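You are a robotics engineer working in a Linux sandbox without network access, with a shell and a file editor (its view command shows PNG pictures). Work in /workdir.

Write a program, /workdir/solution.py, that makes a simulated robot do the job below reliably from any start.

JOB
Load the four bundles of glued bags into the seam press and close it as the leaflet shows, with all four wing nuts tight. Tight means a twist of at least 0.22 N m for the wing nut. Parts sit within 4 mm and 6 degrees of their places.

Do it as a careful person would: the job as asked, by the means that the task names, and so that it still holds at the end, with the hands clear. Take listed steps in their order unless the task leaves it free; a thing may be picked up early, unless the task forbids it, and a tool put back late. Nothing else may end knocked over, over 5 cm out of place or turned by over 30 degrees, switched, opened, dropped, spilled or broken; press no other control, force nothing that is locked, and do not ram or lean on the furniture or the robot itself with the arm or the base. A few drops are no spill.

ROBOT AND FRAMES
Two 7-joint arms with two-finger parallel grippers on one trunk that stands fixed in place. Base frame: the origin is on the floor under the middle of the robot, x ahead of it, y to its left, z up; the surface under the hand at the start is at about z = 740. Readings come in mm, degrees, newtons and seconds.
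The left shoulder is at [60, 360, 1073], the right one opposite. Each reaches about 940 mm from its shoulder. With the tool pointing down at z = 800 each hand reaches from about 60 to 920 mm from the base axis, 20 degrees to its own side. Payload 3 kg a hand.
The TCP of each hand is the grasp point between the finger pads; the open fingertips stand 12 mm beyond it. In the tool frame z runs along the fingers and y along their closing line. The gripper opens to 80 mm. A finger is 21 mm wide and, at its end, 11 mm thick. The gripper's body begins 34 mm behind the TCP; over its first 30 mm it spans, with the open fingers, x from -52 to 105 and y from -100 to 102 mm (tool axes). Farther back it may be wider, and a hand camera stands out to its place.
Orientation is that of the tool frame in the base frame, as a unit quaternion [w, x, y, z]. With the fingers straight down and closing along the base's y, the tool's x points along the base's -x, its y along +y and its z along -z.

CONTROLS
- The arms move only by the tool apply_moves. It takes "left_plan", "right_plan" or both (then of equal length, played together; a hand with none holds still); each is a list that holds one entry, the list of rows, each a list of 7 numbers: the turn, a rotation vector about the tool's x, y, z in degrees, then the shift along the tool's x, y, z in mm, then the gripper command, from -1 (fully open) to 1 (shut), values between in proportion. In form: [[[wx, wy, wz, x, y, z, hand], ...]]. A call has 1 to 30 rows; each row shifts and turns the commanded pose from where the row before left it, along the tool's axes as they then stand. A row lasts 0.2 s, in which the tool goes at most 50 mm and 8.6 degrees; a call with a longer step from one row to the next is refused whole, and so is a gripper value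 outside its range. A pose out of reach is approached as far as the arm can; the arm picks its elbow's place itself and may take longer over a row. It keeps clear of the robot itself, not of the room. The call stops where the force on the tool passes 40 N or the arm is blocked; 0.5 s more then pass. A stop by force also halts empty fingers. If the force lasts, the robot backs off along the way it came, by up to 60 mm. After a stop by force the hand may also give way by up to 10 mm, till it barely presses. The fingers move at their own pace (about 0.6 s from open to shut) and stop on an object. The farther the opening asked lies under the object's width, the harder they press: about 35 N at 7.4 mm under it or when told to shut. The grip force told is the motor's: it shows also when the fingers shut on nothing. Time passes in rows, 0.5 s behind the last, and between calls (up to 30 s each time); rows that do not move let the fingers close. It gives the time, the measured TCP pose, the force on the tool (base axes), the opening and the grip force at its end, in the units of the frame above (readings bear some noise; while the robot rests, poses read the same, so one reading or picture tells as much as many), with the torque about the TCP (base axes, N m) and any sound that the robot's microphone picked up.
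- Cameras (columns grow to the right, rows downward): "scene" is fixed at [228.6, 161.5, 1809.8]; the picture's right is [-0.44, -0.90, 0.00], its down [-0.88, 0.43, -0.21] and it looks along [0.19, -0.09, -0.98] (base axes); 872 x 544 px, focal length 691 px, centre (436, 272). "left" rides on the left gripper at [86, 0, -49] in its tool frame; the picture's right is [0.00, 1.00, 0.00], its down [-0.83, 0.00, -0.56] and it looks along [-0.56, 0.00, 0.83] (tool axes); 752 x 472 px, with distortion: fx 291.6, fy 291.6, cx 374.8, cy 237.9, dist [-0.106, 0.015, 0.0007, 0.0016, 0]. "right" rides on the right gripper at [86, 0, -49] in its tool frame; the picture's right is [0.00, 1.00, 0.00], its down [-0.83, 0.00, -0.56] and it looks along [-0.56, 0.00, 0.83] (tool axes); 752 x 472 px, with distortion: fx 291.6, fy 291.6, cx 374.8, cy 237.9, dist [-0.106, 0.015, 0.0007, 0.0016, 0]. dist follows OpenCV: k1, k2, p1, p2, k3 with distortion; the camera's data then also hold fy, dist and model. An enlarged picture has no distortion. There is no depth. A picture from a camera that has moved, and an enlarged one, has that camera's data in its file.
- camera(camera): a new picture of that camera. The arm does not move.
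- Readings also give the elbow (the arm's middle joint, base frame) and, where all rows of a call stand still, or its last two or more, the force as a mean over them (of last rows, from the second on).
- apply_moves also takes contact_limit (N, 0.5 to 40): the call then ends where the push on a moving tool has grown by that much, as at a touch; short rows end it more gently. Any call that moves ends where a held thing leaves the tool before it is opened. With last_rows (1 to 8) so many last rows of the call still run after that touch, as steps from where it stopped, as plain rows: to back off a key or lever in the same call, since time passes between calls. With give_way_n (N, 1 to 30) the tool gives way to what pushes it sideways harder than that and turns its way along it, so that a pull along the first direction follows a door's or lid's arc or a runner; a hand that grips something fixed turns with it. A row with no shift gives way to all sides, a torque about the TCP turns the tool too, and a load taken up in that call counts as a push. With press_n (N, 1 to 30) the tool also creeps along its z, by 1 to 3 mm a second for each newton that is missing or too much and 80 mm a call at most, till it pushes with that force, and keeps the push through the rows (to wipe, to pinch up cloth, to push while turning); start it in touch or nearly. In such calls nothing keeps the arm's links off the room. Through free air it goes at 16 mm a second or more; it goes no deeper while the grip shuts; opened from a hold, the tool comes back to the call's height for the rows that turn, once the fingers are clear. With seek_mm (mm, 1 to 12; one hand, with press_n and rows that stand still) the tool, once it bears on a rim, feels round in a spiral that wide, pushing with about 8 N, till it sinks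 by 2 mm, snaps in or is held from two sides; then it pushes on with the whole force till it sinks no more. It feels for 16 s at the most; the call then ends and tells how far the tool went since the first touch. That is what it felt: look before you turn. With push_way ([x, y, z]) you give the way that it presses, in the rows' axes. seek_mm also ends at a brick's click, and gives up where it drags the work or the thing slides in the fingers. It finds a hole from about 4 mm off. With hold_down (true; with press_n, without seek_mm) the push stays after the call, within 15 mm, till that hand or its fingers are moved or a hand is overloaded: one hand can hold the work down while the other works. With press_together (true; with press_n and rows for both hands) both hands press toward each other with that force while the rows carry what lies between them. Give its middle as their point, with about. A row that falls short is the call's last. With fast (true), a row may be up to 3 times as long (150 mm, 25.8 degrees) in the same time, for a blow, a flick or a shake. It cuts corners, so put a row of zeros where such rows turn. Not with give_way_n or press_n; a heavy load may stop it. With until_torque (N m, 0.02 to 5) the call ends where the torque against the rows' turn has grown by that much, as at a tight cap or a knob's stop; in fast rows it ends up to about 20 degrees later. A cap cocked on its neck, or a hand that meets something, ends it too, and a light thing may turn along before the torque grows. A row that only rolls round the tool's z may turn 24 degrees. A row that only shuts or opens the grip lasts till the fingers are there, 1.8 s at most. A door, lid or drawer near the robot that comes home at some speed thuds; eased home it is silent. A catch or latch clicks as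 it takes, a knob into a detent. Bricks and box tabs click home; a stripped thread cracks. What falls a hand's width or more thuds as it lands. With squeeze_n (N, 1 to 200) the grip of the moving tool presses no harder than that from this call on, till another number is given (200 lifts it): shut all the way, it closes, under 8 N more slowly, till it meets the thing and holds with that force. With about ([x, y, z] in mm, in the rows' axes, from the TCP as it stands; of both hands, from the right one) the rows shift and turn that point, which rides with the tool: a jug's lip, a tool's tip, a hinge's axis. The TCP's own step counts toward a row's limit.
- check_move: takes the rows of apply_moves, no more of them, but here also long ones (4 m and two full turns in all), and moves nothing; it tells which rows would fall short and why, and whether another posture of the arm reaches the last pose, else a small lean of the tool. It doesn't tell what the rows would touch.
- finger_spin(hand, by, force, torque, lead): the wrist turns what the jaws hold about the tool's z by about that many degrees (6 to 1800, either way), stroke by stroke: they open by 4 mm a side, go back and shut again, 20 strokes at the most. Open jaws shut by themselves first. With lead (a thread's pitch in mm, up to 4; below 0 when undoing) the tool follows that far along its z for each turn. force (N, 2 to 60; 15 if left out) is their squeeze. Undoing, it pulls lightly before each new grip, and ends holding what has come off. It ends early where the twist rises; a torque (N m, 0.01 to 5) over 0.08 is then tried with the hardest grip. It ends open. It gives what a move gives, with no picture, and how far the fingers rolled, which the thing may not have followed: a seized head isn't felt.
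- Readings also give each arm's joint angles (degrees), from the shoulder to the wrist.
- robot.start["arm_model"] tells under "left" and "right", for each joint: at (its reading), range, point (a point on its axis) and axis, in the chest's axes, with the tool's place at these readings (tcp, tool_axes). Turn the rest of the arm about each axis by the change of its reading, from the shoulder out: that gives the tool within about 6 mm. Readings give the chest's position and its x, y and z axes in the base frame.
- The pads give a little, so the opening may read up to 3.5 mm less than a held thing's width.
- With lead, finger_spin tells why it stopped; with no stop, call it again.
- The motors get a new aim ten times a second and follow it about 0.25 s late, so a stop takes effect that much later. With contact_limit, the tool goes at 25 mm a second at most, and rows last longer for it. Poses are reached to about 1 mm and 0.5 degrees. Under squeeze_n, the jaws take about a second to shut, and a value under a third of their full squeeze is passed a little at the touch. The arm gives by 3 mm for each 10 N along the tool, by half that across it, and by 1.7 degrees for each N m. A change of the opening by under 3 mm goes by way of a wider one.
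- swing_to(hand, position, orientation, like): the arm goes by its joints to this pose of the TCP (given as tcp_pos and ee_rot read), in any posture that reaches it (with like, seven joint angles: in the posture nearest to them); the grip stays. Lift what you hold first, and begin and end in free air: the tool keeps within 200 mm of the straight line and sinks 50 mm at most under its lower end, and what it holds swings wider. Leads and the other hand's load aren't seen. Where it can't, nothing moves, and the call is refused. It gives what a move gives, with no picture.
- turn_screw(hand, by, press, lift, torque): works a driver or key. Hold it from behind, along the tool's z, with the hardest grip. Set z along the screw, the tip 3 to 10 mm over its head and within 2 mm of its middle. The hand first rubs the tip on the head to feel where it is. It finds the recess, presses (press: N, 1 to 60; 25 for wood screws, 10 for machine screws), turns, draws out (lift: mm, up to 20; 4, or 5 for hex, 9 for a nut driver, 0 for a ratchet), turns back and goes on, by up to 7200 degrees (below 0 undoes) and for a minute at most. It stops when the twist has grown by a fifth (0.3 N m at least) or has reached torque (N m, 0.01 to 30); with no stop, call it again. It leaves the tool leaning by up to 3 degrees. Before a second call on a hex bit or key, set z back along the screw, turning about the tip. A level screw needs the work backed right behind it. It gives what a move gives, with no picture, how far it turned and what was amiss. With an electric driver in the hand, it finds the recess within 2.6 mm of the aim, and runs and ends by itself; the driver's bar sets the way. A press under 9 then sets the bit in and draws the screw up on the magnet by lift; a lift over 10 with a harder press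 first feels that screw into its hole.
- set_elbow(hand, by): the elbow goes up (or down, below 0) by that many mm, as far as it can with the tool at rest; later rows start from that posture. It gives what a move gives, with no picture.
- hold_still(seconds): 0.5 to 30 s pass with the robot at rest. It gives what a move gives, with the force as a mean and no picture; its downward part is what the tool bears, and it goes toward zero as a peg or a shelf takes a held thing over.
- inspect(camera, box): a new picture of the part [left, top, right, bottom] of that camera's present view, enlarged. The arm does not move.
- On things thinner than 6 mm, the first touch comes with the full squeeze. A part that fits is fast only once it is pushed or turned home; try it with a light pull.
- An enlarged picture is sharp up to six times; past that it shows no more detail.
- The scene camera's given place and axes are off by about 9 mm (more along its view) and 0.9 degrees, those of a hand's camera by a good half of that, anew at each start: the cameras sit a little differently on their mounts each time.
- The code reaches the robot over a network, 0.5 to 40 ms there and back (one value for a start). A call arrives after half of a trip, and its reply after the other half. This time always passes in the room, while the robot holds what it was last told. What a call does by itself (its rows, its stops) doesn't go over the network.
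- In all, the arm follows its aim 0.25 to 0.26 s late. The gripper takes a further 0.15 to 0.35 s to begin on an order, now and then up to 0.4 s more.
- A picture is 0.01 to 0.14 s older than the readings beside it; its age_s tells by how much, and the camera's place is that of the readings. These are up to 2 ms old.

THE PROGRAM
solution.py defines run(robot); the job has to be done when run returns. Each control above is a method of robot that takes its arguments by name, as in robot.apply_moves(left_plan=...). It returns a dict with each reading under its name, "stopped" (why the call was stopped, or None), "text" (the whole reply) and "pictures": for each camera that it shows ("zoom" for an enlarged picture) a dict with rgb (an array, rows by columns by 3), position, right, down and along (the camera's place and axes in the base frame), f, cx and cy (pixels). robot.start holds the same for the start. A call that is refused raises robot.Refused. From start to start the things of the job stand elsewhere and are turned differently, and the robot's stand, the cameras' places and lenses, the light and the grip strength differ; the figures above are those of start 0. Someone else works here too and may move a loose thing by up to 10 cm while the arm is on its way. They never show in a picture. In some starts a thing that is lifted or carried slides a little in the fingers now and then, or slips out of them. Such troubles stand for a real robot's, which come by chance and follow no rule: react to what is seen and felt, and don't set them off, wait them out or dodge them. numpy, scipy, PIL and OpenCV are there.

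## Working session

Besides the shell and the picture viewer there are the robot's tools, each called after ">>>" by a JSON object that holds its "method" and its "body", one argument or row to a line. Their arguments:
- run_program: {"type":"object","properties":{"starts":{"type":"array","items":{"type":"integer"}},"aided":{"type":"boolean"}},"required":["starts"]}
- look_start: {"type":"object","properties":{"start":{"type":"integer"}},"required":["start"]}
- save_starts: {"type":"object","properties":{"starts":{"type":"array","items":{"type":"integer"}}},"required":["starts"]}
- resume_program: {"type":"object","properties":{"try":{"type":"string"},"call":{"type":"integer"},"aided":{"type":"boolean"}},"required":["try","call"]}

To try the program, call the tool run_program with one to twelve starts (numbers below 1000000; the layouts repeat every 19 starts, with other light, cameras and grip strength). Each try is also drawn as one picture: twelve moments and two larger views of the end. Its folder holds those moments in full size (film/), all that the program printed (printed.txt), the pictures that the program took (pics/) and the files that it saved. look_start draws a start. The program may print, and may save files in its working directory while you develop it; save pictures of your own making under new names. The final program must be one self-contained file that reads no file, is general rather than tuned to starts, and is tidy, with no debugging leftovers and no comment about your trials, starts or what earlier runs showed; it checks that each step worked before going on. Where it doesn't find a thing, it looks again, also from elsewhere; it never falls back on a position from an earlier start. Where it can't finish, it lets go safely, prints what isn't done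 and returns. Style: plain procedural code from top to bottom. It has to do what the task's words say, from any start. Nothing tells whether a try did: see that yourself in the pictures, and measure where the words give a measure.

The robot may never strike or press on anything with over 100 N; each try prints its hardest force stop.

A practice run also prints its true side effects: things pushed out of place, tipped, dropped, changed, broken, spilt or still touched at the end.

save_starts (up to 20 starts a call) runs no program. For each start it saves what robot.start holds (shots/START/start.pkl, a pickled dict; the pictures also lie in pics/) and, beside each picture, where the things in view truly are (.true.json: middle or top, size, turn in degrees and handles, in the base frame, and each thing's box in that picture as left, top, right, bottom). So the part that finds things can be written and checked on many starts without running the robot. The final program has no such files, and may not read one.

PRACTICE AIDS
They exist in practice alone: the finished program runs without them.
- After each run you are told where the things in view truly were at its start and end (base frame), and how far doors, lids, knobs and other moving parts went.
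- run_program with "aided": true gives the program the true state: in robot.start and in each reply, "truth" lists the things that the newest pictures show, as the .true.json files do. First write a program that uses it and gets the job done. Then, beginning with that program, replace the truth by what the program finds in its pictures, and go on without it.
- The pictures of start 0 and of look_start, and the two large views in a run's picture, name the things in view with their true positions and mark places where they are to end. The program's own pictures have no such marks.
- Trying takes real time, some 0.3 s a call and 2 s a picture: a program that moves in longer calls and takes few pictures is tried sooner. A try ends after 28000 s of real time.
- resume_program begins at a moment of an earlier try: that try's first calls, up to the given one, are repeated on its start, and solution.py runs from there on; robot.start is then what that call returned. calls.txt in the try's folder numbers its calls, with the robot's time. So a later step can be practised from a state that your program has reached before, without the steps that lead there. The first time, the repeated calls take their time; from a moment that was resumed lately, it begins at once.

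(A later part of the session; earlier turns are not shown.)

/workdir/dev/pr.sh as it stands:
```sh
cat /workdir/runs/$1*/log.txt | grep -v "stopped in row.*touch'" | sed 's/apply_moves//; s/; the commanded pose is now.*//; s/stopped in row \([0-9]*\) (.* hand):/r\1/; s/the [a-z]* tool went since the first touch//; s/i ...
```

```bash
cd /workdir/dev; for s in 58 65; do echo == $s; bash pr.sh 043_start$s 130 | sed -n '/STEP 16/,$p' | grep "STEP\|stroke\|again" | cut -c1-120; done
```

```text
== 58
[685 1257s] STEP 16
[702 1303s] stroke [-0.21 0.36 0.7 ] 147.22 False [ 3.1 -1.6 0.1 -0.02 0. 0.05] 16.0 16.0
[710 1336s] stroke [-0.71 -1.04 -0.52] 326.92 False [ 3. -0.8 0.2 0.03 -0.02 0.05] 15.9 15.3
[715 1354s] stroke [-1.21 -0.74 -0.88] 399.77 False [ 2.2 2.5 -0.6 0.01 -0.1 0.19] 14.8 14.9
[733 1393s] stroke [-0.34 1.64 0.81] 73.67 False [ 1.7 -2.7 -0.2 -0.06 -0.03 -0.02] 16.1 16.1
[741 1426s] stroke [ 1.26 0.54 -0.32] 253.89 False [ 1.8 -4.2 0.1 0.04 -0.01 0.04] 16.1 16.1
[748 1455s] stroke [0.56 1.14 0.18] 399.8 False [-3.3 2.7 0. 0.01 -0.03 0.07] 16.0 15.2
[768 1502s] stroke [ 0.48 -0.58 -0.77] 140.1 False [ 0.9 3.7 -0.4 0.02 0.05 0.03] 16.0 15.8
[776 1534s] stroke [ 0.58 1.12 -0.89] 319.88 False [-3.5 1.6 -1. -0.05 -0.01 0.18] 15.6 15.3
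[780 1544s] stroke [-0.52 -0.58 -1.65] 336.48 True [-0.2 0. 1.2 -0.02 0. 0.35] 15.2 15.5
[798 1580s] stroke [ 0.01 0.51 -0.67] 75.69 False [ 0. -0.2 0.4 0.03 -0.01 0.01] 15.9 15.9
[806 1614s] stroke [-0.19 -0.69 -1.49] 255.35 False [ 0.3 -0.4 0.4 -0.01 0.01 0.09] 15.8 14.7
[810 1623s] stroke [ 1.01 0.51 -0.74] 269.09 True [ 0.8 -0.3 -0.6 0.05 0.03 0.19] 15.1 15.4
[813 1627s] STEP 17
[828 1660s] stroke [ 1.12 -0.32 -1.2 ] 58.45 True [ 1.2 -2.3 0.4 -0.09 -0.04 0.38] 15.9 15.8
[846 1692s] stroke [ 0.29 0.71 -1.31] 56.92 False [ 0.9 -0.6 0.1 0.03 0.03 0.02] 15.9 15.9
[854 1725s] stroke [-1.11 -0.69 1.07] 237.08 False [-0.4 -1.8 1.3 0.02 -0.01 0.02] 15.9 15.2
[861 1755s] stroke [-1.21 -0.19 -1.3 ] 399.35 False [ 0.2 0.1 0.2 -0.02 0.01 -0.04] 15.0 15.0
[878 1787s] stroke [-2.34 0.13 0.02] 28.21 True [ 0.5 -0.1 -0.6 0.02 -0.09 0.08] 15.8 15.5
[895 1819s] stroke [ 1.24 -0.95 0.61] 28.26 True [-0.6 -0.1 0.2 -0.07 0.03 0.13] 15.9 15.5
[898 1823s] STEP 18
[912 1850s] stroke [ 0.94 -0.09 -0.69] 27.59 True [-0.4 -0.7 0.3 0.02 0.02 0.12] 15.8 15.4
[933 1910s] stroke [ 0.72 1.24 -1.09] 220.48 False [ 2.7 -2.1 1.3 0.01 0. 0.03] 16.0 15.0
[941 1943s] stroke [ 1.92 -0.36 -1.41] 400.67 False [-2.6 -2.4 0.6 0.01 -0.01 -0.01] 14.6 14.6
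[958 1974s] stroke [-1.15 -0.01 -1.35] 28.43 True [ 0.4 0.2 -0.2 -0.08 0.05 0.29] 16.0 15.8
[975 2007s] stroke [ 0.76 -1.17 -3.27] 29.67 True [ 0.3 0.2 -1.1 0.05 0.03 0.29] 16.1 15.6
[978 2011s] STEP 19
[990 2033s] stroke [-0.38 1.05 -0.4 ] 28.41 True [ 0.4 -0.1 -0.5 -0.01 -0.01 0.1 ] 15.8 15.2
[1011 2090s] stroke [ 0.07 0.24 -0.07] 203.98 False [-0.4 0.3 -0.2 0.01 -0.04 -0.01] 16.3 16.2
[1019 2123s] stroke [-0.63 -1.26 0. ] 383.99 False [ 0.4 0.1 0.1 0.02 -0.01 -0.01] 15.8 15.7
[1036 2155s] stroke [1.43 0.08 1.7 ] 27.96 True [ 0.3 -0.2 0.1 0.03 0.04 0.15] 16.3 15.2
[1053 2187s] stroke [ 1.28 -0.44 -0.67] 28.32 True [ 0.8 -0.1 -0.2 0.01 0.01 0.12] 16.0 15.5
[1056 2191s] STEP 20
[1070 2218s] stroke [ 0.55 0.28 -1.3 ] 27.76 True [-0.6 -2.1 0.2 -0.01 -0.03 0.13] 15.7 15.2
[1091 2273s] stroke [-0.76 -0.16 1.98] 189.08 False [ 4.9 -1.3 -0.3 0.02 0.03 0. ] 16.1 16.1
[1099 2306s] stroke [-0.56 -0.46 -2.34] 367.46 False [ 2.7 -1.5 1.1 -0.02 0. -0.02] 15.8 14.9
[1103 2318s] stroke [1.64 0.54 0.65] 400.16 False [ 1.3 2.9 0.6 -0.07 0.03 -0.03] 14.9 14.9
[1120 2346s] stroke [0.74 0.93 0.12] 28.23 True [-0.3 0.3 0.3 -0.06 0.06 0.12] 15.9 15.2
[1137 2378s] stroke [ 1.44 -0.44 0.54] 28.93 True [ 0.5 -0.9 0.7 0.07 -0.04 0.18] 16.1 15.3
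[1140 2383s] STEP 21
[1154 2410s] stroke [ 1.41 0.55 -0.61] 27.78 True [ 0.1 0.8 -0.8 0.02 0.05 0.12] 16.1 15.0
[1174 2460s] stroke [-0.44 -1.12 -3.08] 169.58 False [-5.4 -1.3 1. 0.08 -0.03 0.2 ] 16.3 15.5
[1179 2479s] stroke [-0.24 -1.52 -0.96] 248.42 True [-0.1 -0.1 -0.1 0. 0.03 0.42] 15.1 16.1
[1196 2509s] stroke [ 1.28 -0.99 -1.09] 27.99 True [ 0.1 0.1 -0.2 -0.05 0. 0.17] 16.2 15.2
[1213 2540s] stroke [-0.48 -2.06 -0.41] 28.44 True [-0.3 0.4 -0.3 0. 0. 0.08] 15.8 15.1
[1216 2545s] STEP 22
[1228 2567s] stroke [ 0.87 -0.39 0.22] 28.79 True [ 0.2 0.7 -0.8 0.04 0. 0.15] 15.8 15.3
[1245 2597s] stroke [ 0.09 -0.98 0.12] 28.19 True [ 0.9 1.5 0.6 -0.02 0.07 0.16] 16.1 15.3
[1262 2626s] stroke [-0.49 0.41 -0.04] 28.25 True [ 0.7 0.1 0.9 -0.01 0.03 0.14] 16.3 15.5
[1279 2659s] stroke [ 0.47 -1.29 -0.15] 28.05 True [ 0. 0.5 -0.7 -0.01 -0.04 0.16] 16.0 15.0
== 65
[692 1297s] STEP 16
[709 1342s] stroke [ 1.69 0.17 -1.07] 162.34 False [-0.7 3.9 1. 0.01 0.04 0.02] 16.1 16.1
[716 1376s] stroke [ 2.09 -0.23 1.24] 330.7 True [-1.4 -1.3 -0.4 0. 0.05 0.24] 15.9 15.7
[733 1424s] stroke [-1.67 -0.93 -0.09] 119.71 True [ 0.1 -1. 1.4 -0.06 0. 0.37] 16.0 16.2
The wing nut is not seen on its stud; looking again.
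[772 1491s] stroke [ 0.73 -0.77 -0.16] 92.48 False [-3.6 5.5 -0.5 0.03 0.04 0. ] 15.9 15.9
[780 1525s] stroke [ 1.33 -1.97 -0.48] 272.08 False [ 0.6 -0.3 0.5 0.02 0.01 0.02] 15.9 15.0
[784 1538s] stroke [-1.27 -0.87 0.19] 309.4 True [ 1. 0. 1.3 -0.01 -0.05 0.06] 14.7 15.7
[787 1543s] STEP 17
[801 1569s] stroke [ 0.57 -0.84 -0.77] 28.89 True [-0.3 -0.1 -0.1 -0.05 -0.02 0.16] 16.1 15.3
[816 1598s] stroke [-1.62 0.78 -0.08] 28.57 True [ 0.7 -1.5 -0.7 0.01 -0.03 0.2 ] 15.7 15.8
The wing nut is not where it was seen; looking again.
[857 1661s] stroke [1.1 0.8 0.07] 29.71 True [-0.8 -0.7 0.9 -0.06 -0.06 0.1 ] 16.1 15.7
[860 1666s] STEP 18
[874 1692s] stroke [ 0.61 0.2 -0.85] 28.06 True [ 0.1 0.5 1. -0.07 0.04 0.16] 15.9 15.4
[889 1720s] stroke [-1.62 0.13 -0.38] 27.88 True [ 0.4 0.9 0.2 -0.06 0.04 0.12] 15.7 15.1
[907 1761s] stroke [ 2.18 -1.49 -0.29] 58.82 False [ 0.5 -0.3 -0.1 0.03 -0.01 0.01] 15.7 15.0
[915 1795s] stroke [ 1.28 -0.49 -0.32] 238.88 False [-3.9 3.1 -0.2 0.01 0.03 0.01] 14.9 14.9
[922 1826s] stroke [-1.22 0.51 -0.47] 399.63 False [ 3. -3.8 -1.1 0. -0.04 0.04] 15.2 15.2
[937 1856s] stroke [-0.24 0.65 0.96] 36.66 True [ 0.2 -0.3 -0.5 -0.06 0.04 0.1 ] 16.1 15.5
[940 1860s] STEP 19
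[954 1886s] stroke [0.62 0.01 0.42] 28.28 True [-0.7 -0.8 -0.1 -0.01 -0.01 0.14] 15.9 15.6
[969 1914s] stroke [-0.58 0.4 -0.25] 28.84 True [ 0.5 -1.7 0.7 0.01 -0.06 0.23] 15.8 15.5
[991 1978s] stroke [-0.31 0.53 0.99] 223.33 False [ 3. -1.8 0.4 0.04 -0.04 0.03] 16.0 16.0
[998 2010s] stroke [-0.01 -0.67 0.48] 400.36 False [-0.3 0.8 0.3 0.01 -0.01 0.01] 16.1 16.1
[1013 2038s] stroke [ 0.8 0.66 -0.14] 29.1 True [-0.3 -1. 0.7 0.04 -0.01 0.28] 15.8 15.6
[1016 2043s] STEP 20
[1030 2069s] stroke [-0.21 0.99 1.84] 28.3 True [-0.1 -0.2 0. 0. 0.01 0.12] 15.8 15.5
[1045 2098s] stroke [-2.5 0.18 1.17] 28.89 True [-0.1 -1. 0.7 0.17 0.04 0.18] 16.2 15.7
[1066 2154s] stroke [-0.66 1.27 -0.64] 185.78 False [ 1. -0.2 0.1 -0.03 0. 0. ] 15.8 15.8
[1074 2188s] stroke [1.44 0.27 0.53] 365.91 False [-0.7 -3.8 -0.2 0.01 -0.02 -0.02] 16.1 15.2
[1078 2199s] stroke [ 0.64 -0.53 -0.79] 399.96 False [-2.9 -4.4 -0.3 0.01 -0.06 0.04] 15.2 15.2
[1093 2226s] stroke [ 0.63 -0.43 -0.9 ] 28.83 True [ 0.3 -0.5 -0.7 0.04 -0.07 0.11] 15.8 15.6
[1096 2230s] STEP 21
[1110 2256s] stroke [-0.67 0.15 0.04] 27.87 True [-0.1 0.5 -0.1 -0.01 0.03 0.1 ] 16.2 15.5
[1125 2284s] stroke [ 0.88 -0.38 0.5 ] 28.34 True [-1.1 -0.7 1.4 0.07 -0.04 0.11] 16.0 15.3
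[1145 2337s] stroke [ 0.04 2.12 -0.85] 166.17 False [ 0.6 -0.3 0.5 -0.03 -0.02 0. ] 15.9 15.9
[1153 2370s] stroke [-0.86 0.72 -0.08] 346.45 False [-0.4 -5.6 -0.9 -0.01 -0.02 0.03] 16.1 16.0
[1158 2385s] stroke [0.74 0.82 0.54] 399.86 False [-0.6 1.7 0.5 -0.02 0.02 0.02] 15.7 15.7
[1173 2413s] stroke [ 0.43 1.01 -1.06] 28.94 True [-0.5 -0.1 0.7 -0.03 0.01 0.15] 16.0 15.5
[1176 2417s] STEP 22
[1190 2443s] stroke [0.29 0.12 0.56] 28.1 True [-0.5 -0.2 -0.1 0.01 0.01 0.12] 16.1 15.5
[1205 2472s] stroke [-0.38 0.8 1.3 ] 28.46 True [ 1.2 -0.7 -0.2 0.12 -0.01 0.2 ] 16.0 15.6
[1225 2520s] stroke [1.08 0.84 0.7 ] 132.44 False [-0.8 -0.4 -0.7 -0.01 0. 0.02] 16.1 16.1
[1233 2554s] stroke [ 0.78 0.64 -0.33] 312.26 False [-2. -2.1 -0.4 0.02 -0.08 0.1 ] 16.2 15.2
[1237 2566s] stroke [ 0.18 -0.26 -0.3 ] 334.8 True [-1. -0.5 0. 0.01 0.04 0.16] 15.2 15.7
[1252 2592s] stroke [ 0.51 0.72 -0.61] 28.19 True [0. 0.2 0.3 0.08 0.06 0.1 ] 16.1 15.2
[1255 2596s] STEP 23
[1269 2621s] stroke [ 0.63 -0.59 0.92] 28.12 True [-0.9 0.1 1. 0.04 -0.08 0.21] 16.2 15.6
[1284 2649s] stroke [-2.1 -0.25 -0.28] 28.99 True [ 1.2 -0.7 1.2 0.09 0. 0.17] 15.9 15.5
[1301 2683s] stroke [-1.08 -0.88 0.15] 28.66 True [-0.5 -0.2 -0.5 -0.01 0.01 0.07] 16.2 15.4
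[1316 2711s] stroke [ 1.3 0.34 -0.33] 28.64 True [-0.2 -1.1 -0.4 -0.01 0.02 0.09] 16.0 15.7
```

```bash
cd /workdir/dev; bash pr.sh 043_start58 150 | sed -n '/STEP 13/,/STEP 14/p'; bash pr.sh 043_start65 150 | sed -n '/STEP 14/,/STEP 15/p';  bash pr.sh 043_start58 150 | sed -n '/STEP 16/,$p' | grep TIGHT | awk 'NR%4==2'; bash pr.sh 043_start65 150 | sed -n '/STEP 16/,$p' | grep TIGHT | awk 'NR%4==3'
```

```text
[523 896s] STEP 13
[523 896s] FETCH wing nut right [ 682.25 -202.1 740. ] rel [ 0. 0. 14.] 0.32 0.0 open 26.6 cost 1.55
[529 904s] fit right wing nut [-0.11 0.87 1.18 -0.03 0.03 0.42] 0.97
[529 904s] gap 11.34
[531 910s] fit right wing nut [ 0.57 -0.37 -0.29 0. -0. -0.16] 0.93
[533 914s] opening 15.8 [ 0.7 -1. 0.4 -0.02 -0.02 -0.02]
[535 917s] in hand [ 0.12 0.08 -0.08 0. -0.19 0.02] 0.96
[538 926s] press right [-1.3 -0.58 0.28 0.01 -0.11 -0.55] 0.81
[540 929s] in hand [-0.8 0.13 0.47 0.05 1.16 -0.06] 0.93
[540 929s] stud [-0.35 -0.44 -0.11] 0.93
[542 932s] touch -2.6 [ 0.1 0.6 -0.7 0.02 -0.01 0. ]
[543 938s] * [': [0.2, 0.4, -1.8]', 'r5 sank
[544 945s] turned 223.51 3.96 [-1.3 -1.3 4.3 0.04 0.02 0.06]
[549 954s] * ['r2 the held thing left the tool
[549 954s] stroke [-0.2 1.18 -1.31] 15.95 True [-2.2 -0.2 0.1 0. -0.02 0. ] 38.2 15.1
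[552 958s] STEP 14
[597 1086s] STEP 14
[597 1086s] FETCH wing nut right [581.29 81.67 740.16] rel [ 0. 0. 14.] -51.83 0.0 open 26.6 cost 1.63
[602 1093s] press right [ 0.03 0.4 0.49 -0.08 -0.03 0.15] 0.67
[603 1093s] fit right wing nut [ 0.53 0.63 1.3 -0.06 0.04 -0. ] 0.96
[603 1093s] gap 9.94
[605 1098s] fit right wing nut [-0.48 -0.13 0.11 -0. -0. -0.55] 0.93
[607 1103s] opening 15.8 [ 0.2 -0.4 0.6 0. 0.02 0.05]
[609 1106s] in hand [ 0.19 0.56 -0.84 -0.07 0.05 0.05] 0.91
[612 1115s] press right [0.2 1.25 1.72 0.01 0. 0.21] 0.81
[614 1118s] in hand [-1.74 0.11 1.12 -0.04 0.15 0.31] 0.84
[614 1118s] stud [1.35 0.72 0.37] 0.93
[616 1122s] touch -3.6 [ 0.1 -0.1 1. 0.02 -0.01 -0.01]
[617 1126s] * [': [-2.1, 0.0, -0.3]', 'r5 sank
[618 1133s] turned 223.76 5.95 [-1.8 -0.2 3.3 -0.01 0.03 -0.03]
[623 1143s] * ['r3 the held thing left the tool
[623 1143s] stroke [-1.17 0.96 0.56] 29.05 True [-0.6 0.7 0.7 0.01 -0.01 0.02] 38.5 28.5
[626 1147s] STEP 15
[718 1358s] TIGHTEN right [340.23 236.87 845.09] 50.61
[831 1664s] TIGHTEN right [341.08 238.04 843. ] -48.03
[915 1854s] TIGHTEN right [339.43 237.08 842.83] -64.0
[993 2037s] TIGHTEN right [341.52 238.94 841.32] 97.27
[1073 2223s] TIGHTEN right [341.16 236.91 840.42] 97.61
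[1157 2414s] TIGHTEN right [338.41 236.34 839.85] 66.45
[1231 2571s] TIGHTEN right [340.51 235.14 838.49] 19.29
[736 1428s] TIGHTEN left [ 339.38 -109.78 845.73] 49.55
[819 1602s] TIGHTEN left [ 340.48 -110.45 844.15] 49.52
[892 1725s] TIGHTEN left [ 341.01 -112.88 845.7 ] 52.08
[972 1918s] TIGHTEN left [ 344.64 -114.82 843.76] -62.24
[1048 2102s] TIGHTEN left [ 341.56 -111.97 844.54] 100.42
[1128 2288s] TIGHTEN left [ 340.52 -109.59 842.62] 63.25
[1208 2476s] TIGHTEN left [ 339.42 -108.13 841.44] 44.24
[1287 2653s] TIGHTEN left [ 341.69 -109.88 838.74] 75.49
```

```bash
cd /workdir/dev; cat show.py; python show.py 43.65 744 827 830 >/dev/null; bash pr.sh 043_start65 150 | sed -n '/STEP 16/,$p' | grep "fit left wing nut" | head -40
```

```text
import sys,pickle,glob,cv2,numpy as np
def folder(run):
    r,_,st=str(run).partition('.')
    return glob.glob(f'/workdir/runs/{int(r):03d}_'+(f'start{st}' if st else '*'))[0]
def load(run):
    d=folder(run)
    P=pickle.load(open(d+'/pics.pkl','rb'))
    for p in P: p['rgb']=cv2.imdecode(p['png'],1)
    return P
def draw(p,marks=True,k=1):
    im=cv2.resize(p['rgb'],None,fx=k,fy=k,interpolation=cv2.INTER_CUBIC)[:,:,::-1].copy()
    for uv,good in (p.get('marks',[]) if marks else []):
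        for u,g in zip(uv,good):
            u=np.rint((u+.5)*k-.5).astype(int)
            cv2.circle(im,(int(u[0]),int(u[1])),1 if k>1 else 0,(255,255,0) if g else (0,0,255),-1)
            if k==1 and 0<=u[1]<im.shape[0] and 0<=u[0]<im.shape[1]-1: im[u[1],u[0]+1]=(255,255,0) if g else (0,0,255)
    cv2.putText(im,str(p.get('call','')),(5,20),0,.7,(255,0,255),2)
    return im
def sheet(ims,n=2,name='/workdir/pics/a.png',scale=1):
    h,w=ims[0].shape[:2]
    ims=[cv2.resize(i,(int(w*scale),int(h*scale)),interpolation=cv2.INTER_AREA) for i in ims]
    n=min(n,len(ims))
    while len(ims)%n: ims.append(ims[0]*0)
    cv2.imwrite(name,np.vstack([np.hstack(ims[i:i+n]) for i in range(0,len(ims),n)]))
if __name__=='__main__':
    P=load(sys.argv[1]); print([p['call'] for p in P])
    a=[x for x in sys.argv[2:] if x!='n']
    sel=[p for p in P if not a or any((int(x.split('-')[0])<=p['call']<=int(x.split('-')[-1])) for x in a)]
    n=len(sel)
    sheet([draw(p,'n' not in sys.argv) for p in sel],2 if n<=6 else 3 if n<=12 else 4,scale=1 if n<=4 else .85 if n<=6 else .66 if n<=12 else .5)
def picfile(run,call):
    d=folder(run)
    calls=[int(l.split()[0]) for l in open(d+'/calls.txt') if l.split()[-1] in('camera','inspect')]
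    fs=sorted((f for f in glob.glob(d+'/pics/*.json') if '/000_' not in f),key=lambda f:int(f.split('/')[-1].split('_')[0]))
    return fs[calls.index(call)][:-5]
[744 1441s] fit left wing nut [ 0.14 -0.1 -0.01 0.02 -0.01 1.42] 0.61
[744 1441s] fit left wing nut [ 2.01 0.27 0.38 0. 0.01 -1.26] 0.59
[764 1466s] fit left wing nut [-0.04 -0.4 0.07 -0.02 -0.01 -0.02] 0.77
[764 1466s] fit left wing nut [ 0.17 -0.73 -0.56 0.09 0.1 2.63] 0.79
[767 1472s] fit left wing nut [ 0.68 0.18 0.34 0. -0. 0.59] 0.87
[827 1615s] fit left wing nut [-0.01 -0.03 0.02 0.02 -0. 3.88] 0.6
[827 1615s] fit left wing nut [1.93 0.15 0.32 0.01 0.02 2.82] 0.62
[830 1622s] fit left wing nut [ 0.03 0.57 0.19 -0. -0. 0.15] 0.61
[851 1645s] fit left wing nut [-0.43 -0.25 0.05 0.04 -0.02 -0.95] 0.9
[851 1645s] fit left wing nut [ 0.18 1.63 0.03 -0.04 0.02 -2.51] 0.91
[854 1651s] fit left wing nut [ 2.04 0.57 0.91 -0. 0. 0.03] 0.95
[900 1738s] fit left wing nut [-0.11 0.16 0.38 0.09 -0.01 14.37] 0.7
[900 1738s] fit left wing nut [-0.05 0.24 0.07 0.02 0.02 3.63] 0.62
[903 1746s] fit left wing nut [ 0.27 -1.44 0.99 -0.01 0.01 2.03] 0.69
[931 1838s] fit left wing nut [ 0.12 0.28 -0.03 0.01 -0.01 1.68] 0.96
[931 1838s] fit left wing nut [-2.88 -0.54 -0.3 -0.01 -0.01 -1.06] 0.95
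[934 1844s] fit left wing nut [ 1.1 -1.55 0.42 0. 0. 0.16] 0.95
[980 1930s] fit left wing nut [ 0.08 -0.05 0.3 0.05 -0.04 -0.56] 0.85
[980 1930s] fit left wing nut [-0.09 0.81 0.34 0.05 -0.04 -7.75] 0.85
[983 1940s] fit left wing nut [-0.32 0.98 0.25 -0.01 0. 0.62] 0.91
[1007 2023s] fit left wing nut [ 0.1 -0.19 0.22 0.04 -0.01 -0.18] 0.94
[1007 2023s] fit left wing nut [-0.8 1.1 0.3 0.03 -0.03 -1.7 ] 0.94
[1010 2028s] fit left wing nut [-0.56 -0.82 -0.17 0. 0. 0.14] 0.98
[1056 2116s] fit left wing nut [-0.1 -0.17 -0.44 0.3 -0.18 -0.22] 0.91
[1056 2116s] fit left wing nut [ -0.38 -0.33 -0.12 -0.19 0.21 -14.78] 0.75
[1059 2122s] fit left wing nut [ 0.1 -0.75 0.25 0.01 0. -0.18] 0.98
[1087 2209s] fit left wing nut [-0.1 -0.19 0.17 0.04 -0.04 -1.56] 0.93
[1087 2209s] fit left wing nut [ 0.52 0.65 0.09 0.02 -0.04 -1.9 ] 0.93
[1090 2215s] fit left wing nut [ 0.46 1.35 0.05 -0. 0. 0.14] 0.94
[1136 2302s] fit left wing nut [ 0.23 0.21 -0.03 0.06 -0.07 0.77] 0.92
[1136 2302s] fit left wing nut [ 0.29 0.73 -0.03 0.04 -0.08 -8.64] 0.9
[1139 2307s] fit left wing nut [ 0.73 -0.97 0.17 0. -0. -0.1 ] 0.98
[1167 2397s] fit left wing nut [-0. 0.09 0.18 0.07 -0.01 1.34] 0.92
[1167 2397s] fit left wing nut [-0.74 -1.3 0.28 0.08 -0.01 -1.67] 0.92
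[1170 2403s] fit left wing nut [ 1.34 -0.16 -0.53 0. -0. 0.18] 0.93
[1216 2489s] fit left wing nut [-0.42 -0.49 -0.89 0.22 -0.15 -0.21] 0.89
[1216 2489s] fit left wing nut [-1.23 0.86 -0.05 -0.06 -0.01 -7.38] 0.6
[1219 2495s] fit left wing nut [ 0.04 -0.69 0.34 0. -0. -0.03] 0.96
[1246 2576s] fit left wing nut [-0.1 -0.25 0.06 0.01 -0.01 0.59] 0.9
[1246 2576s] fit left wing nut [-1.23 0.19 0.19 0.01 -0.02 -1.75] 0.91
```

View /workdir/pics/a.png

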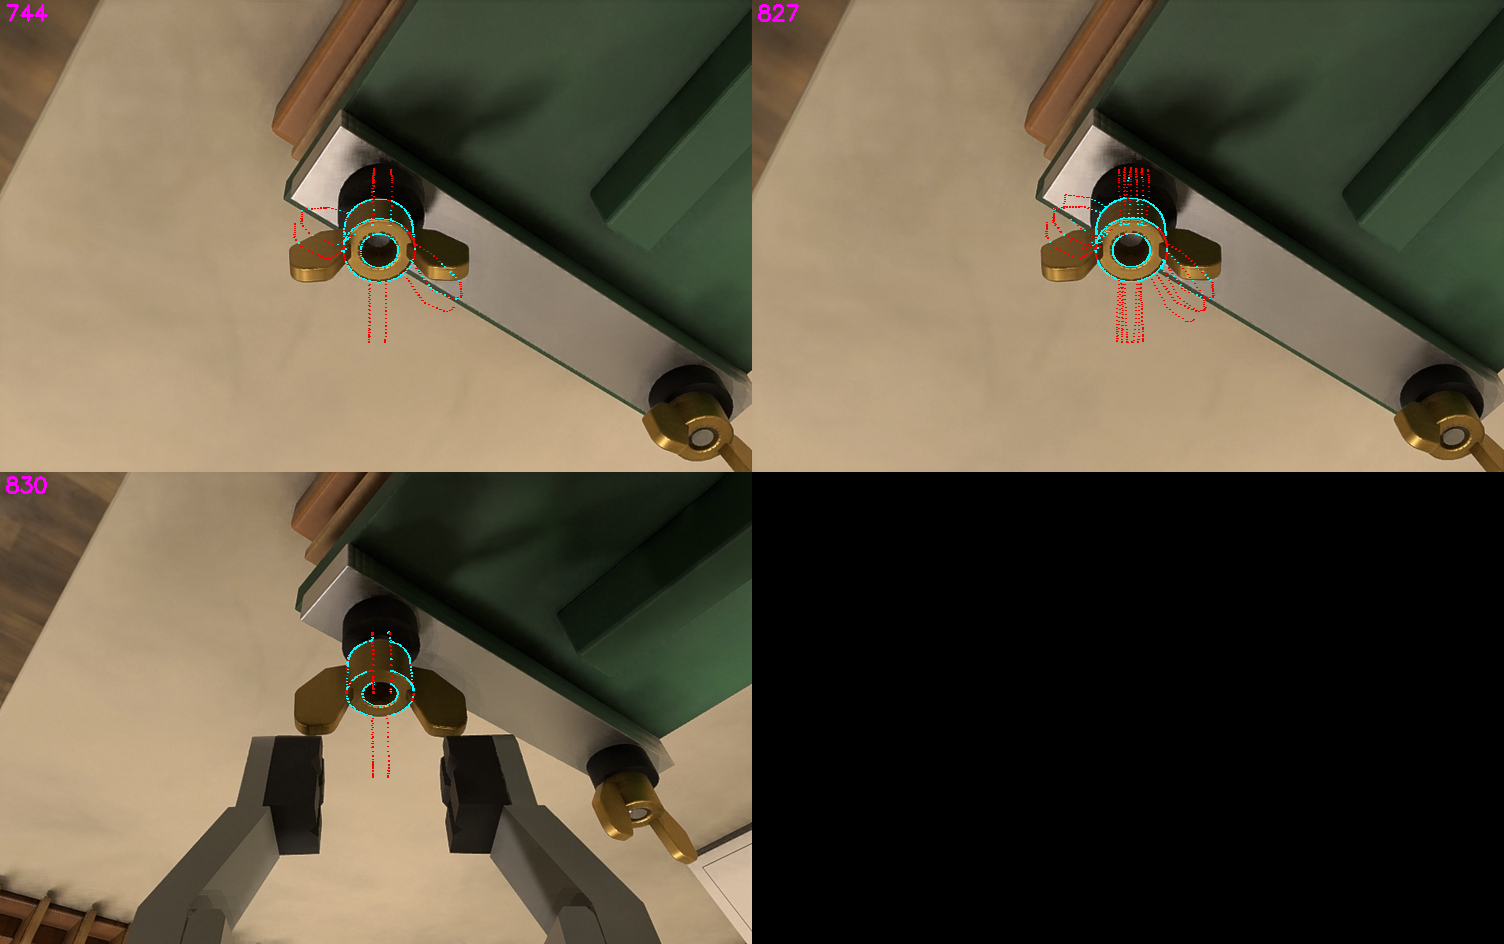

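```bash
cd /workdir/dev; bash pr.sh 043_start66 170 | sed -n '/^\[19[0-9] /,/^\[27[0-9] /p' | grep -v " fit \| spot \| press "; sed -n 190,206p ../runs/043_start66/calls.txt; ls ../runs/043_start66 ../runs/043_start66/film; cat x12.py; cat ../runs/042_start55/printed.txt | head -60 | cut -c1-200
```

```text
[190 298s] STEP 4
[190 298s] FETCH bundle left [ 305.9 -373.56 739.13] rel [50. -0. 24.] 47.61 0.0 open 65 cost 1.32
[193 303s] ! swing refused left [ 560.2 339.2 1230.6] [ 288. -326.88 963.13]
[197 313s] gap 35.0
[201 323s] opening 53.9 [-0.3 0.4 0.1 -0.03 -0.02 0.03]
[202 325s] * ['r7 the arm was blocked (arm near the other arm)
The bundle met something on its way; looking again.
[203 326s] * ['r3 the arm was blocked (arm near the other arm)
[218 343s] survey left {} 0
[223 352s] survey right {} 0
[223 352s] FETCH bundle left [ 306.41 -375.33 739.72] rel [38. -0. 24.] 47.35 0.0 open 65 cost 1.57
[225 359s] ! swing refused left [ 559. 259.6 1229.7] [ 292.94 -339.79 963.72]
[228 367s] * ['r3 the arm was blocked (arm near the other arm)
The bundle is out of reach for this grip; looking again.
[237 373s] survey left {} 0
[242 380s] survey right {} 0
[242 380s] FETCH bundle left [ 305.63 -376.44 739.98] rel [20. -0. 24.] 47.45 0.0 open 65 cost 2.02
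[244 387s] ! swing refused left [ 559.6 259.7 1230. ] [ 298.51 -357.75 963.98]
[248 397s] gap 35.0
[252 407s] opening 54.0 [ 0.8 0.5 0.7 0.01 -0.05 0.01]
[256 416s] in hand [ 0.62 0.09 -3.19 0.06 -3.82 -0.14] 0.97
[259 422s] left 5.11
[264 428s] STEP 5
[264 428s] FETCH top board left [638.58 342.57 740.19] rel [ 0. 0. 26.5] 41.23 0.0 open 26 cost 0.78
190 297.9 s camera
191 299.3 s apply_moves
192 302.3 s swing_to
193 303.4 s hold_still
194 309.7 s apply_moves
195 310.8 s hold_still
196 313.0 s apply_moves
197 313.0 s camera
198 318.1 s apply_moves
199 318.1 s camera
200 321.5 s apply_moves
201 323.4 s apply_moves
202 325.2 s apply_moves
203 326.3 s apply_moves
204 332.9 s apply_moves
205 334.2 s apply_moves
206 335.6 s apply_moves
../runs/043_start66:
calls.txt
film
film.png
log.txt
pics
pics.pkl
points.pkl
printed.txt
solution.py
state.pkl

../runs/043_start66/film:
00_0s.png
01_48s.png
02_105s.png
03_177s.png
04_279s.png
05_430s.png
06_602s.png
07_787s.png
08_972s.png
09_1198s.png
10_1476s.png
11_1790s.png

def run(robot):
    begin(robot)
    for hand in SIDE: rise(hand, TABLE + 330)
    for hand in SIDE:
        s = SIDE[hand]
        swing(OTHER[hand], tool_at((690, -340 * s, 1230), 130 * s))
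        swing(hand, tool_at((380, -200 * s, 950), -90 * s))
        for yaw in (-90, -135, -180):
            for y in (-200, -240, -280, -320, -360, -400):
                out = []
                for x in (200, 220, 240, 260, 280):
                    T = tool(hand); rows = []
                    for G in [tool_at((x, y * s, z), yaw * s) for z in (950, 880, 820, 790, 760)]:
                        rows.append([float(v) for v in np.roll(untwist(inv(T) @ G), 3)] + [-1.]); T = G
                    r = robot.check_move(**{hand + '_plan': [rows]})
                    t = ' '.join(extra(r))
                    if y == -320 and yaw == -90 and s > 0: print(x, t[:400])
                    import re
                    m = re.search(r'row (\d+)[:,] ([a-z0-9\' ]*)', t)
                    out.append((m.group(1) + m.group(2)[-5:]) if m else 'ok')
                print(hand, yaw, y, out)
        swing(hand, tool_at((690, 340 * s, 1230), -130 * s))
left -90 -200 ['ok', 'ok', 'ok', 'ok', 'ok']
left -90 -240 ['14', '1r arm', 'ok', 'ok', 'ok']
left -90 -280 ['12', '13', '45 ', 'ok', 'ok']
200 left hand would fall short: row 1, 2, 3, 4, 5 (row 1: the arm would meet the other arm; short by 41.0 mm and 0.0 degrees; no clear posture reaches the last pose from here)
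220 left hand would fall short: row 1, 2, 3, 4, 5 (row 1: the arm would meet the other arm; short by 19.0 mm and 0.0 degrees; no clear posture reaches the last pose from here)
240 left hand would fall short: row 3, 4, 5 (row 3: the arm would meet the robot's body; short by 16.0 mm and 0.0 degrees; no clear posture reaches the last pose from here; it does with the tool turne
260 left hand would fall short: row 4, 5 (row 4: the arm would meet the robot's body; short by 4.0 mm and 0.0 degrees; no clear posture reaches the last pose from here; it does with the tool turned by
280 every row is in reach
left -90 -320 ['12', '12', '34', '45 ', 'ok']
left -90 -360 ['12', '12', '12', '23', 'ok']
left -90 -400 ['12', '12', '12', '12', '12']
left -135 -200 ['ok', 'ok', 'ok', 'ok', 'ok']
left -135 -240 ['ok', 'ok', 'ok', 'ok', 'ok']
left -135 -280 ['15 ', 'ok', 'ok', 'ok', 'ok']
left -135 -320 ['12', '23', 'ok', 'ok', 'ok']
left -135 -360 ['12', '12', '12', '23', 'ok']
left -135 -400 ['12', '12', '12', '12', '12']
left -180 -200 ['ok', 'ok', 'ok', 'ok', 'ok']
left -180 -240 ['ok', 'ok', 'ok', 'ok', 'ok']
left -180 -280 ['5 body', 'ok', 'ok', 'ok', 'ok']
left -180 -320 ['23', '23', 'ok', 'ok', 'ok']
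left -180 -360 ['12', '12', '12', '23', 'ok']
left -180 -400 ['12', '12', '12', '12', '12']
right -90 -200 ['ok', 'ok', 'ok', 'ok', 'ok']
right -90 -240 ['14', '1r arm', 'ok', 'ok', 'ok']
right -90 -280 ['12', '13', '45 ', 'ok', 'ok']
right -90 -320 ['12', '12', '34', '45 ', 'ok']
right -90 -360 ['12', '12', '12', '23', 'ok']
right -90 -400 ['12', '12', '12', '12', '12']
right -135 -200 ['ok', 'ok', 'ok', 'ok', 'ok']
right -135 -240 ['ok', 'ok', 'ok', 'ok', 'ok']
right -135 -280 ['15 ', 'ok', 'ok', 'ok', 'ok']
right -135 -320 ['12', '23', 'ok', 'ok', 'ok']
right -135 -360 ['12', '12', '12', '23', 'ok']
right -135 -400 ['12', '12', '12', '12', '12']
right -180 -200 ['ok', 'ok', 'ok', 'ok', 'ok']
right -180 -240 ['ok', 'ok', 'ok', 'ok', 'ok']
right -180 -280 ['5 body', 'ok', 'ok', 'ok', 'ok']
right -180 -320 ['12', '23', 'ok', 'ok', 'ok']
right -180 -360 ['12', '12', '12', '23', 'ok']
right -180 -400 ['12', '12', '12', '12', '12']
```

```bash
cd /workdir/dev; bash pr.sh 043_start62 170 | sed -n '/STEP 2$/,/STEP 3$/p' | grep -v " spot " | cut -c1-130; python show.py 43.62 160-180 > /dev/null
```

```text
[159 249s] STEP 2
[159 249s] FETCH middle board right [298.18 287.49 738.52] rel [ 0. 0. 19.5] -22.04 0.0 open 26 cost 0.01
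[166 262s] fit right middle board [-2.92 -0.88 -0.01 0.02 0.06 -0.31] 0.92
[166 262s] gap 31.0
[168 267s] fit right middle board [ 0.23 -0.4 -0.01 0.01 0.06 0.14] 0.88
[170 272s] opening 15.3 [-0.7 0.4 -0.4 -0.01 0.02 -0.01]
[172 275s] press left [ 1.18 -0.09 -0.17 -0.08 -0.14 0.03] 0.87
[174 279s] in hand [ 0.78 0.16 -0.46 0.04 0.27 -0.09] 0.94
[176 280s] fit left middle board [-2.52 0.88 2.13 -0.06 0.19 0.14] 0.96
[178 284s] hop [0. 0.] True -0.7 [ 0.5 -1.2 -0.2 0.06 -0.06 -0.02]
[180 286s] hop [1.6 0. ] True -0.9 [-1.3 0.1 0.6 0.22 0.06 0.05]
[182 289s] hop [0.8 1.39] True 1.7 [-1.5 -0.6 5. -0.29 0.01 -0.06]
[184 292s] hop [-0.8 1.39] True 0.4 [-0.6 -0.3 0.2 0.13 -0.07 0.04]
[186 294s] hop [-1.6 0. ] True -0.7 [ 0.4 0.6 -1.5 -0.07 -0.02 0.01]
[188 297s] hop [-0.8 -1.39] True 0.4 [-0.2 -1.2 0. 0.12 0.02 -0.01]
[190 299s] hop [ 0.8 -1.39] True 0.4 [ 0.6 -0.6 1.3 -0.25 -0.14 -0.06]
[192 302s] hop [3.2 0. ] True 0.3 [-0.4 -0.5 1. 0.25 0.14 0.04]
[194 304s] hop [2.77 1.6 ] True 0.3 [ 0.1 -0.2 -0.9 0.04 -0.04 0. ]
[196 307s] hop [1.6 2.77] True 0.3 [ 0.5 1. -0.5 0.14 -0.03 -0.01]
[198 310s] hop [0. 3.2] True 0.7 [-1.3 -0.2 0.2 0.26 -0.13 0.07]
[200 312s] hop [-1.6 2.77] True 0.6 [ 0.2 0.1 -0.3 0.17 -0.04 0. ]
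[202 315s] hop [-2.77 1.6 ] True 0.2 [-0.8 0.3 1. 0.28 0.07 0.13]
[204 317s] hop [-3.2 0. ] True 0.9 [ 0.8 0.4 -0.2 0.08 0.08 -0.02]
[206 319s] hop [-2.77 -1.6 ] True 0.7 [-0.4 0.6 1. -0.2 0.1 -0.08]
[208 322s] hop [-1.6 -2.77] True 1.5 [ 0.7 0.8 -0.7 0.06 -0.03 0.02]
[210 324s] hop [-0. -3.2] True 0.2 [ 0.5 0.2 -1.6 0.01 -0.04 -0.02]
[212 327s] hop [ 1.6 -2.77] True 0.2 [-0.7 1.1 -0.6 0.1 0.07 -0.01]
[214 329s] hop [ 2.77 -1.6 ] True 0.4 [-0.3 0.3 -0.9 0.09 -0.04 -0.01]
The middle board does not go onto the studs; looking again.
[218 341s] left 5.6
[230 359s] press left [-2.76 0.11 2.3 0.14 0.1 0.22] 0.92
[232 359s] survey left {} 0
[239 366s] survey right {} 0
[239 366s] FETCH middle board right [298.47 286.87 738.74] rel [15. 0. 19.5] -22.54 0.0 open 26 cost 0.31
[245 380s] fit right middle board [-1.11 -0.98 0.07 0.01 0. -0.28] 0.95
[245 380s] gap 31.0
[247 385s] fit right middle board [ 1.05 -0.04 1.34 0.03 0.02 0.09] 0.9
[249 390s] opening 15.2 [-1. 0.9 0.1 0.15 0.08 -0.02]
[251 392s] press left [-2.23 0.86 1.07 -0.1 0.02 0. ] 0.92
[253 396s] in hand [ 0.54 0.13 -0.26 0.17 0.03 0. ] 0.95
[255 397s] fit left middle board [-1.21 -0.5 0.82 -0.08 0.16 0.25] 0.98
[257 402s] hop [0. 0.] False -8.2 [-0.7 -0.7 -0.8 0.02 0.01 -0.03]
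[259 408s] left 5.49
[264 414s] fit right middle board [ 0.26 -2.1 -0.53 0.19 0.15 0.19] 0.94
[264 414s] press right [ 0.2 -1.84 -0.37 -0.05 0.01 0.35] 0.9
[264 414s] STEP 3
```

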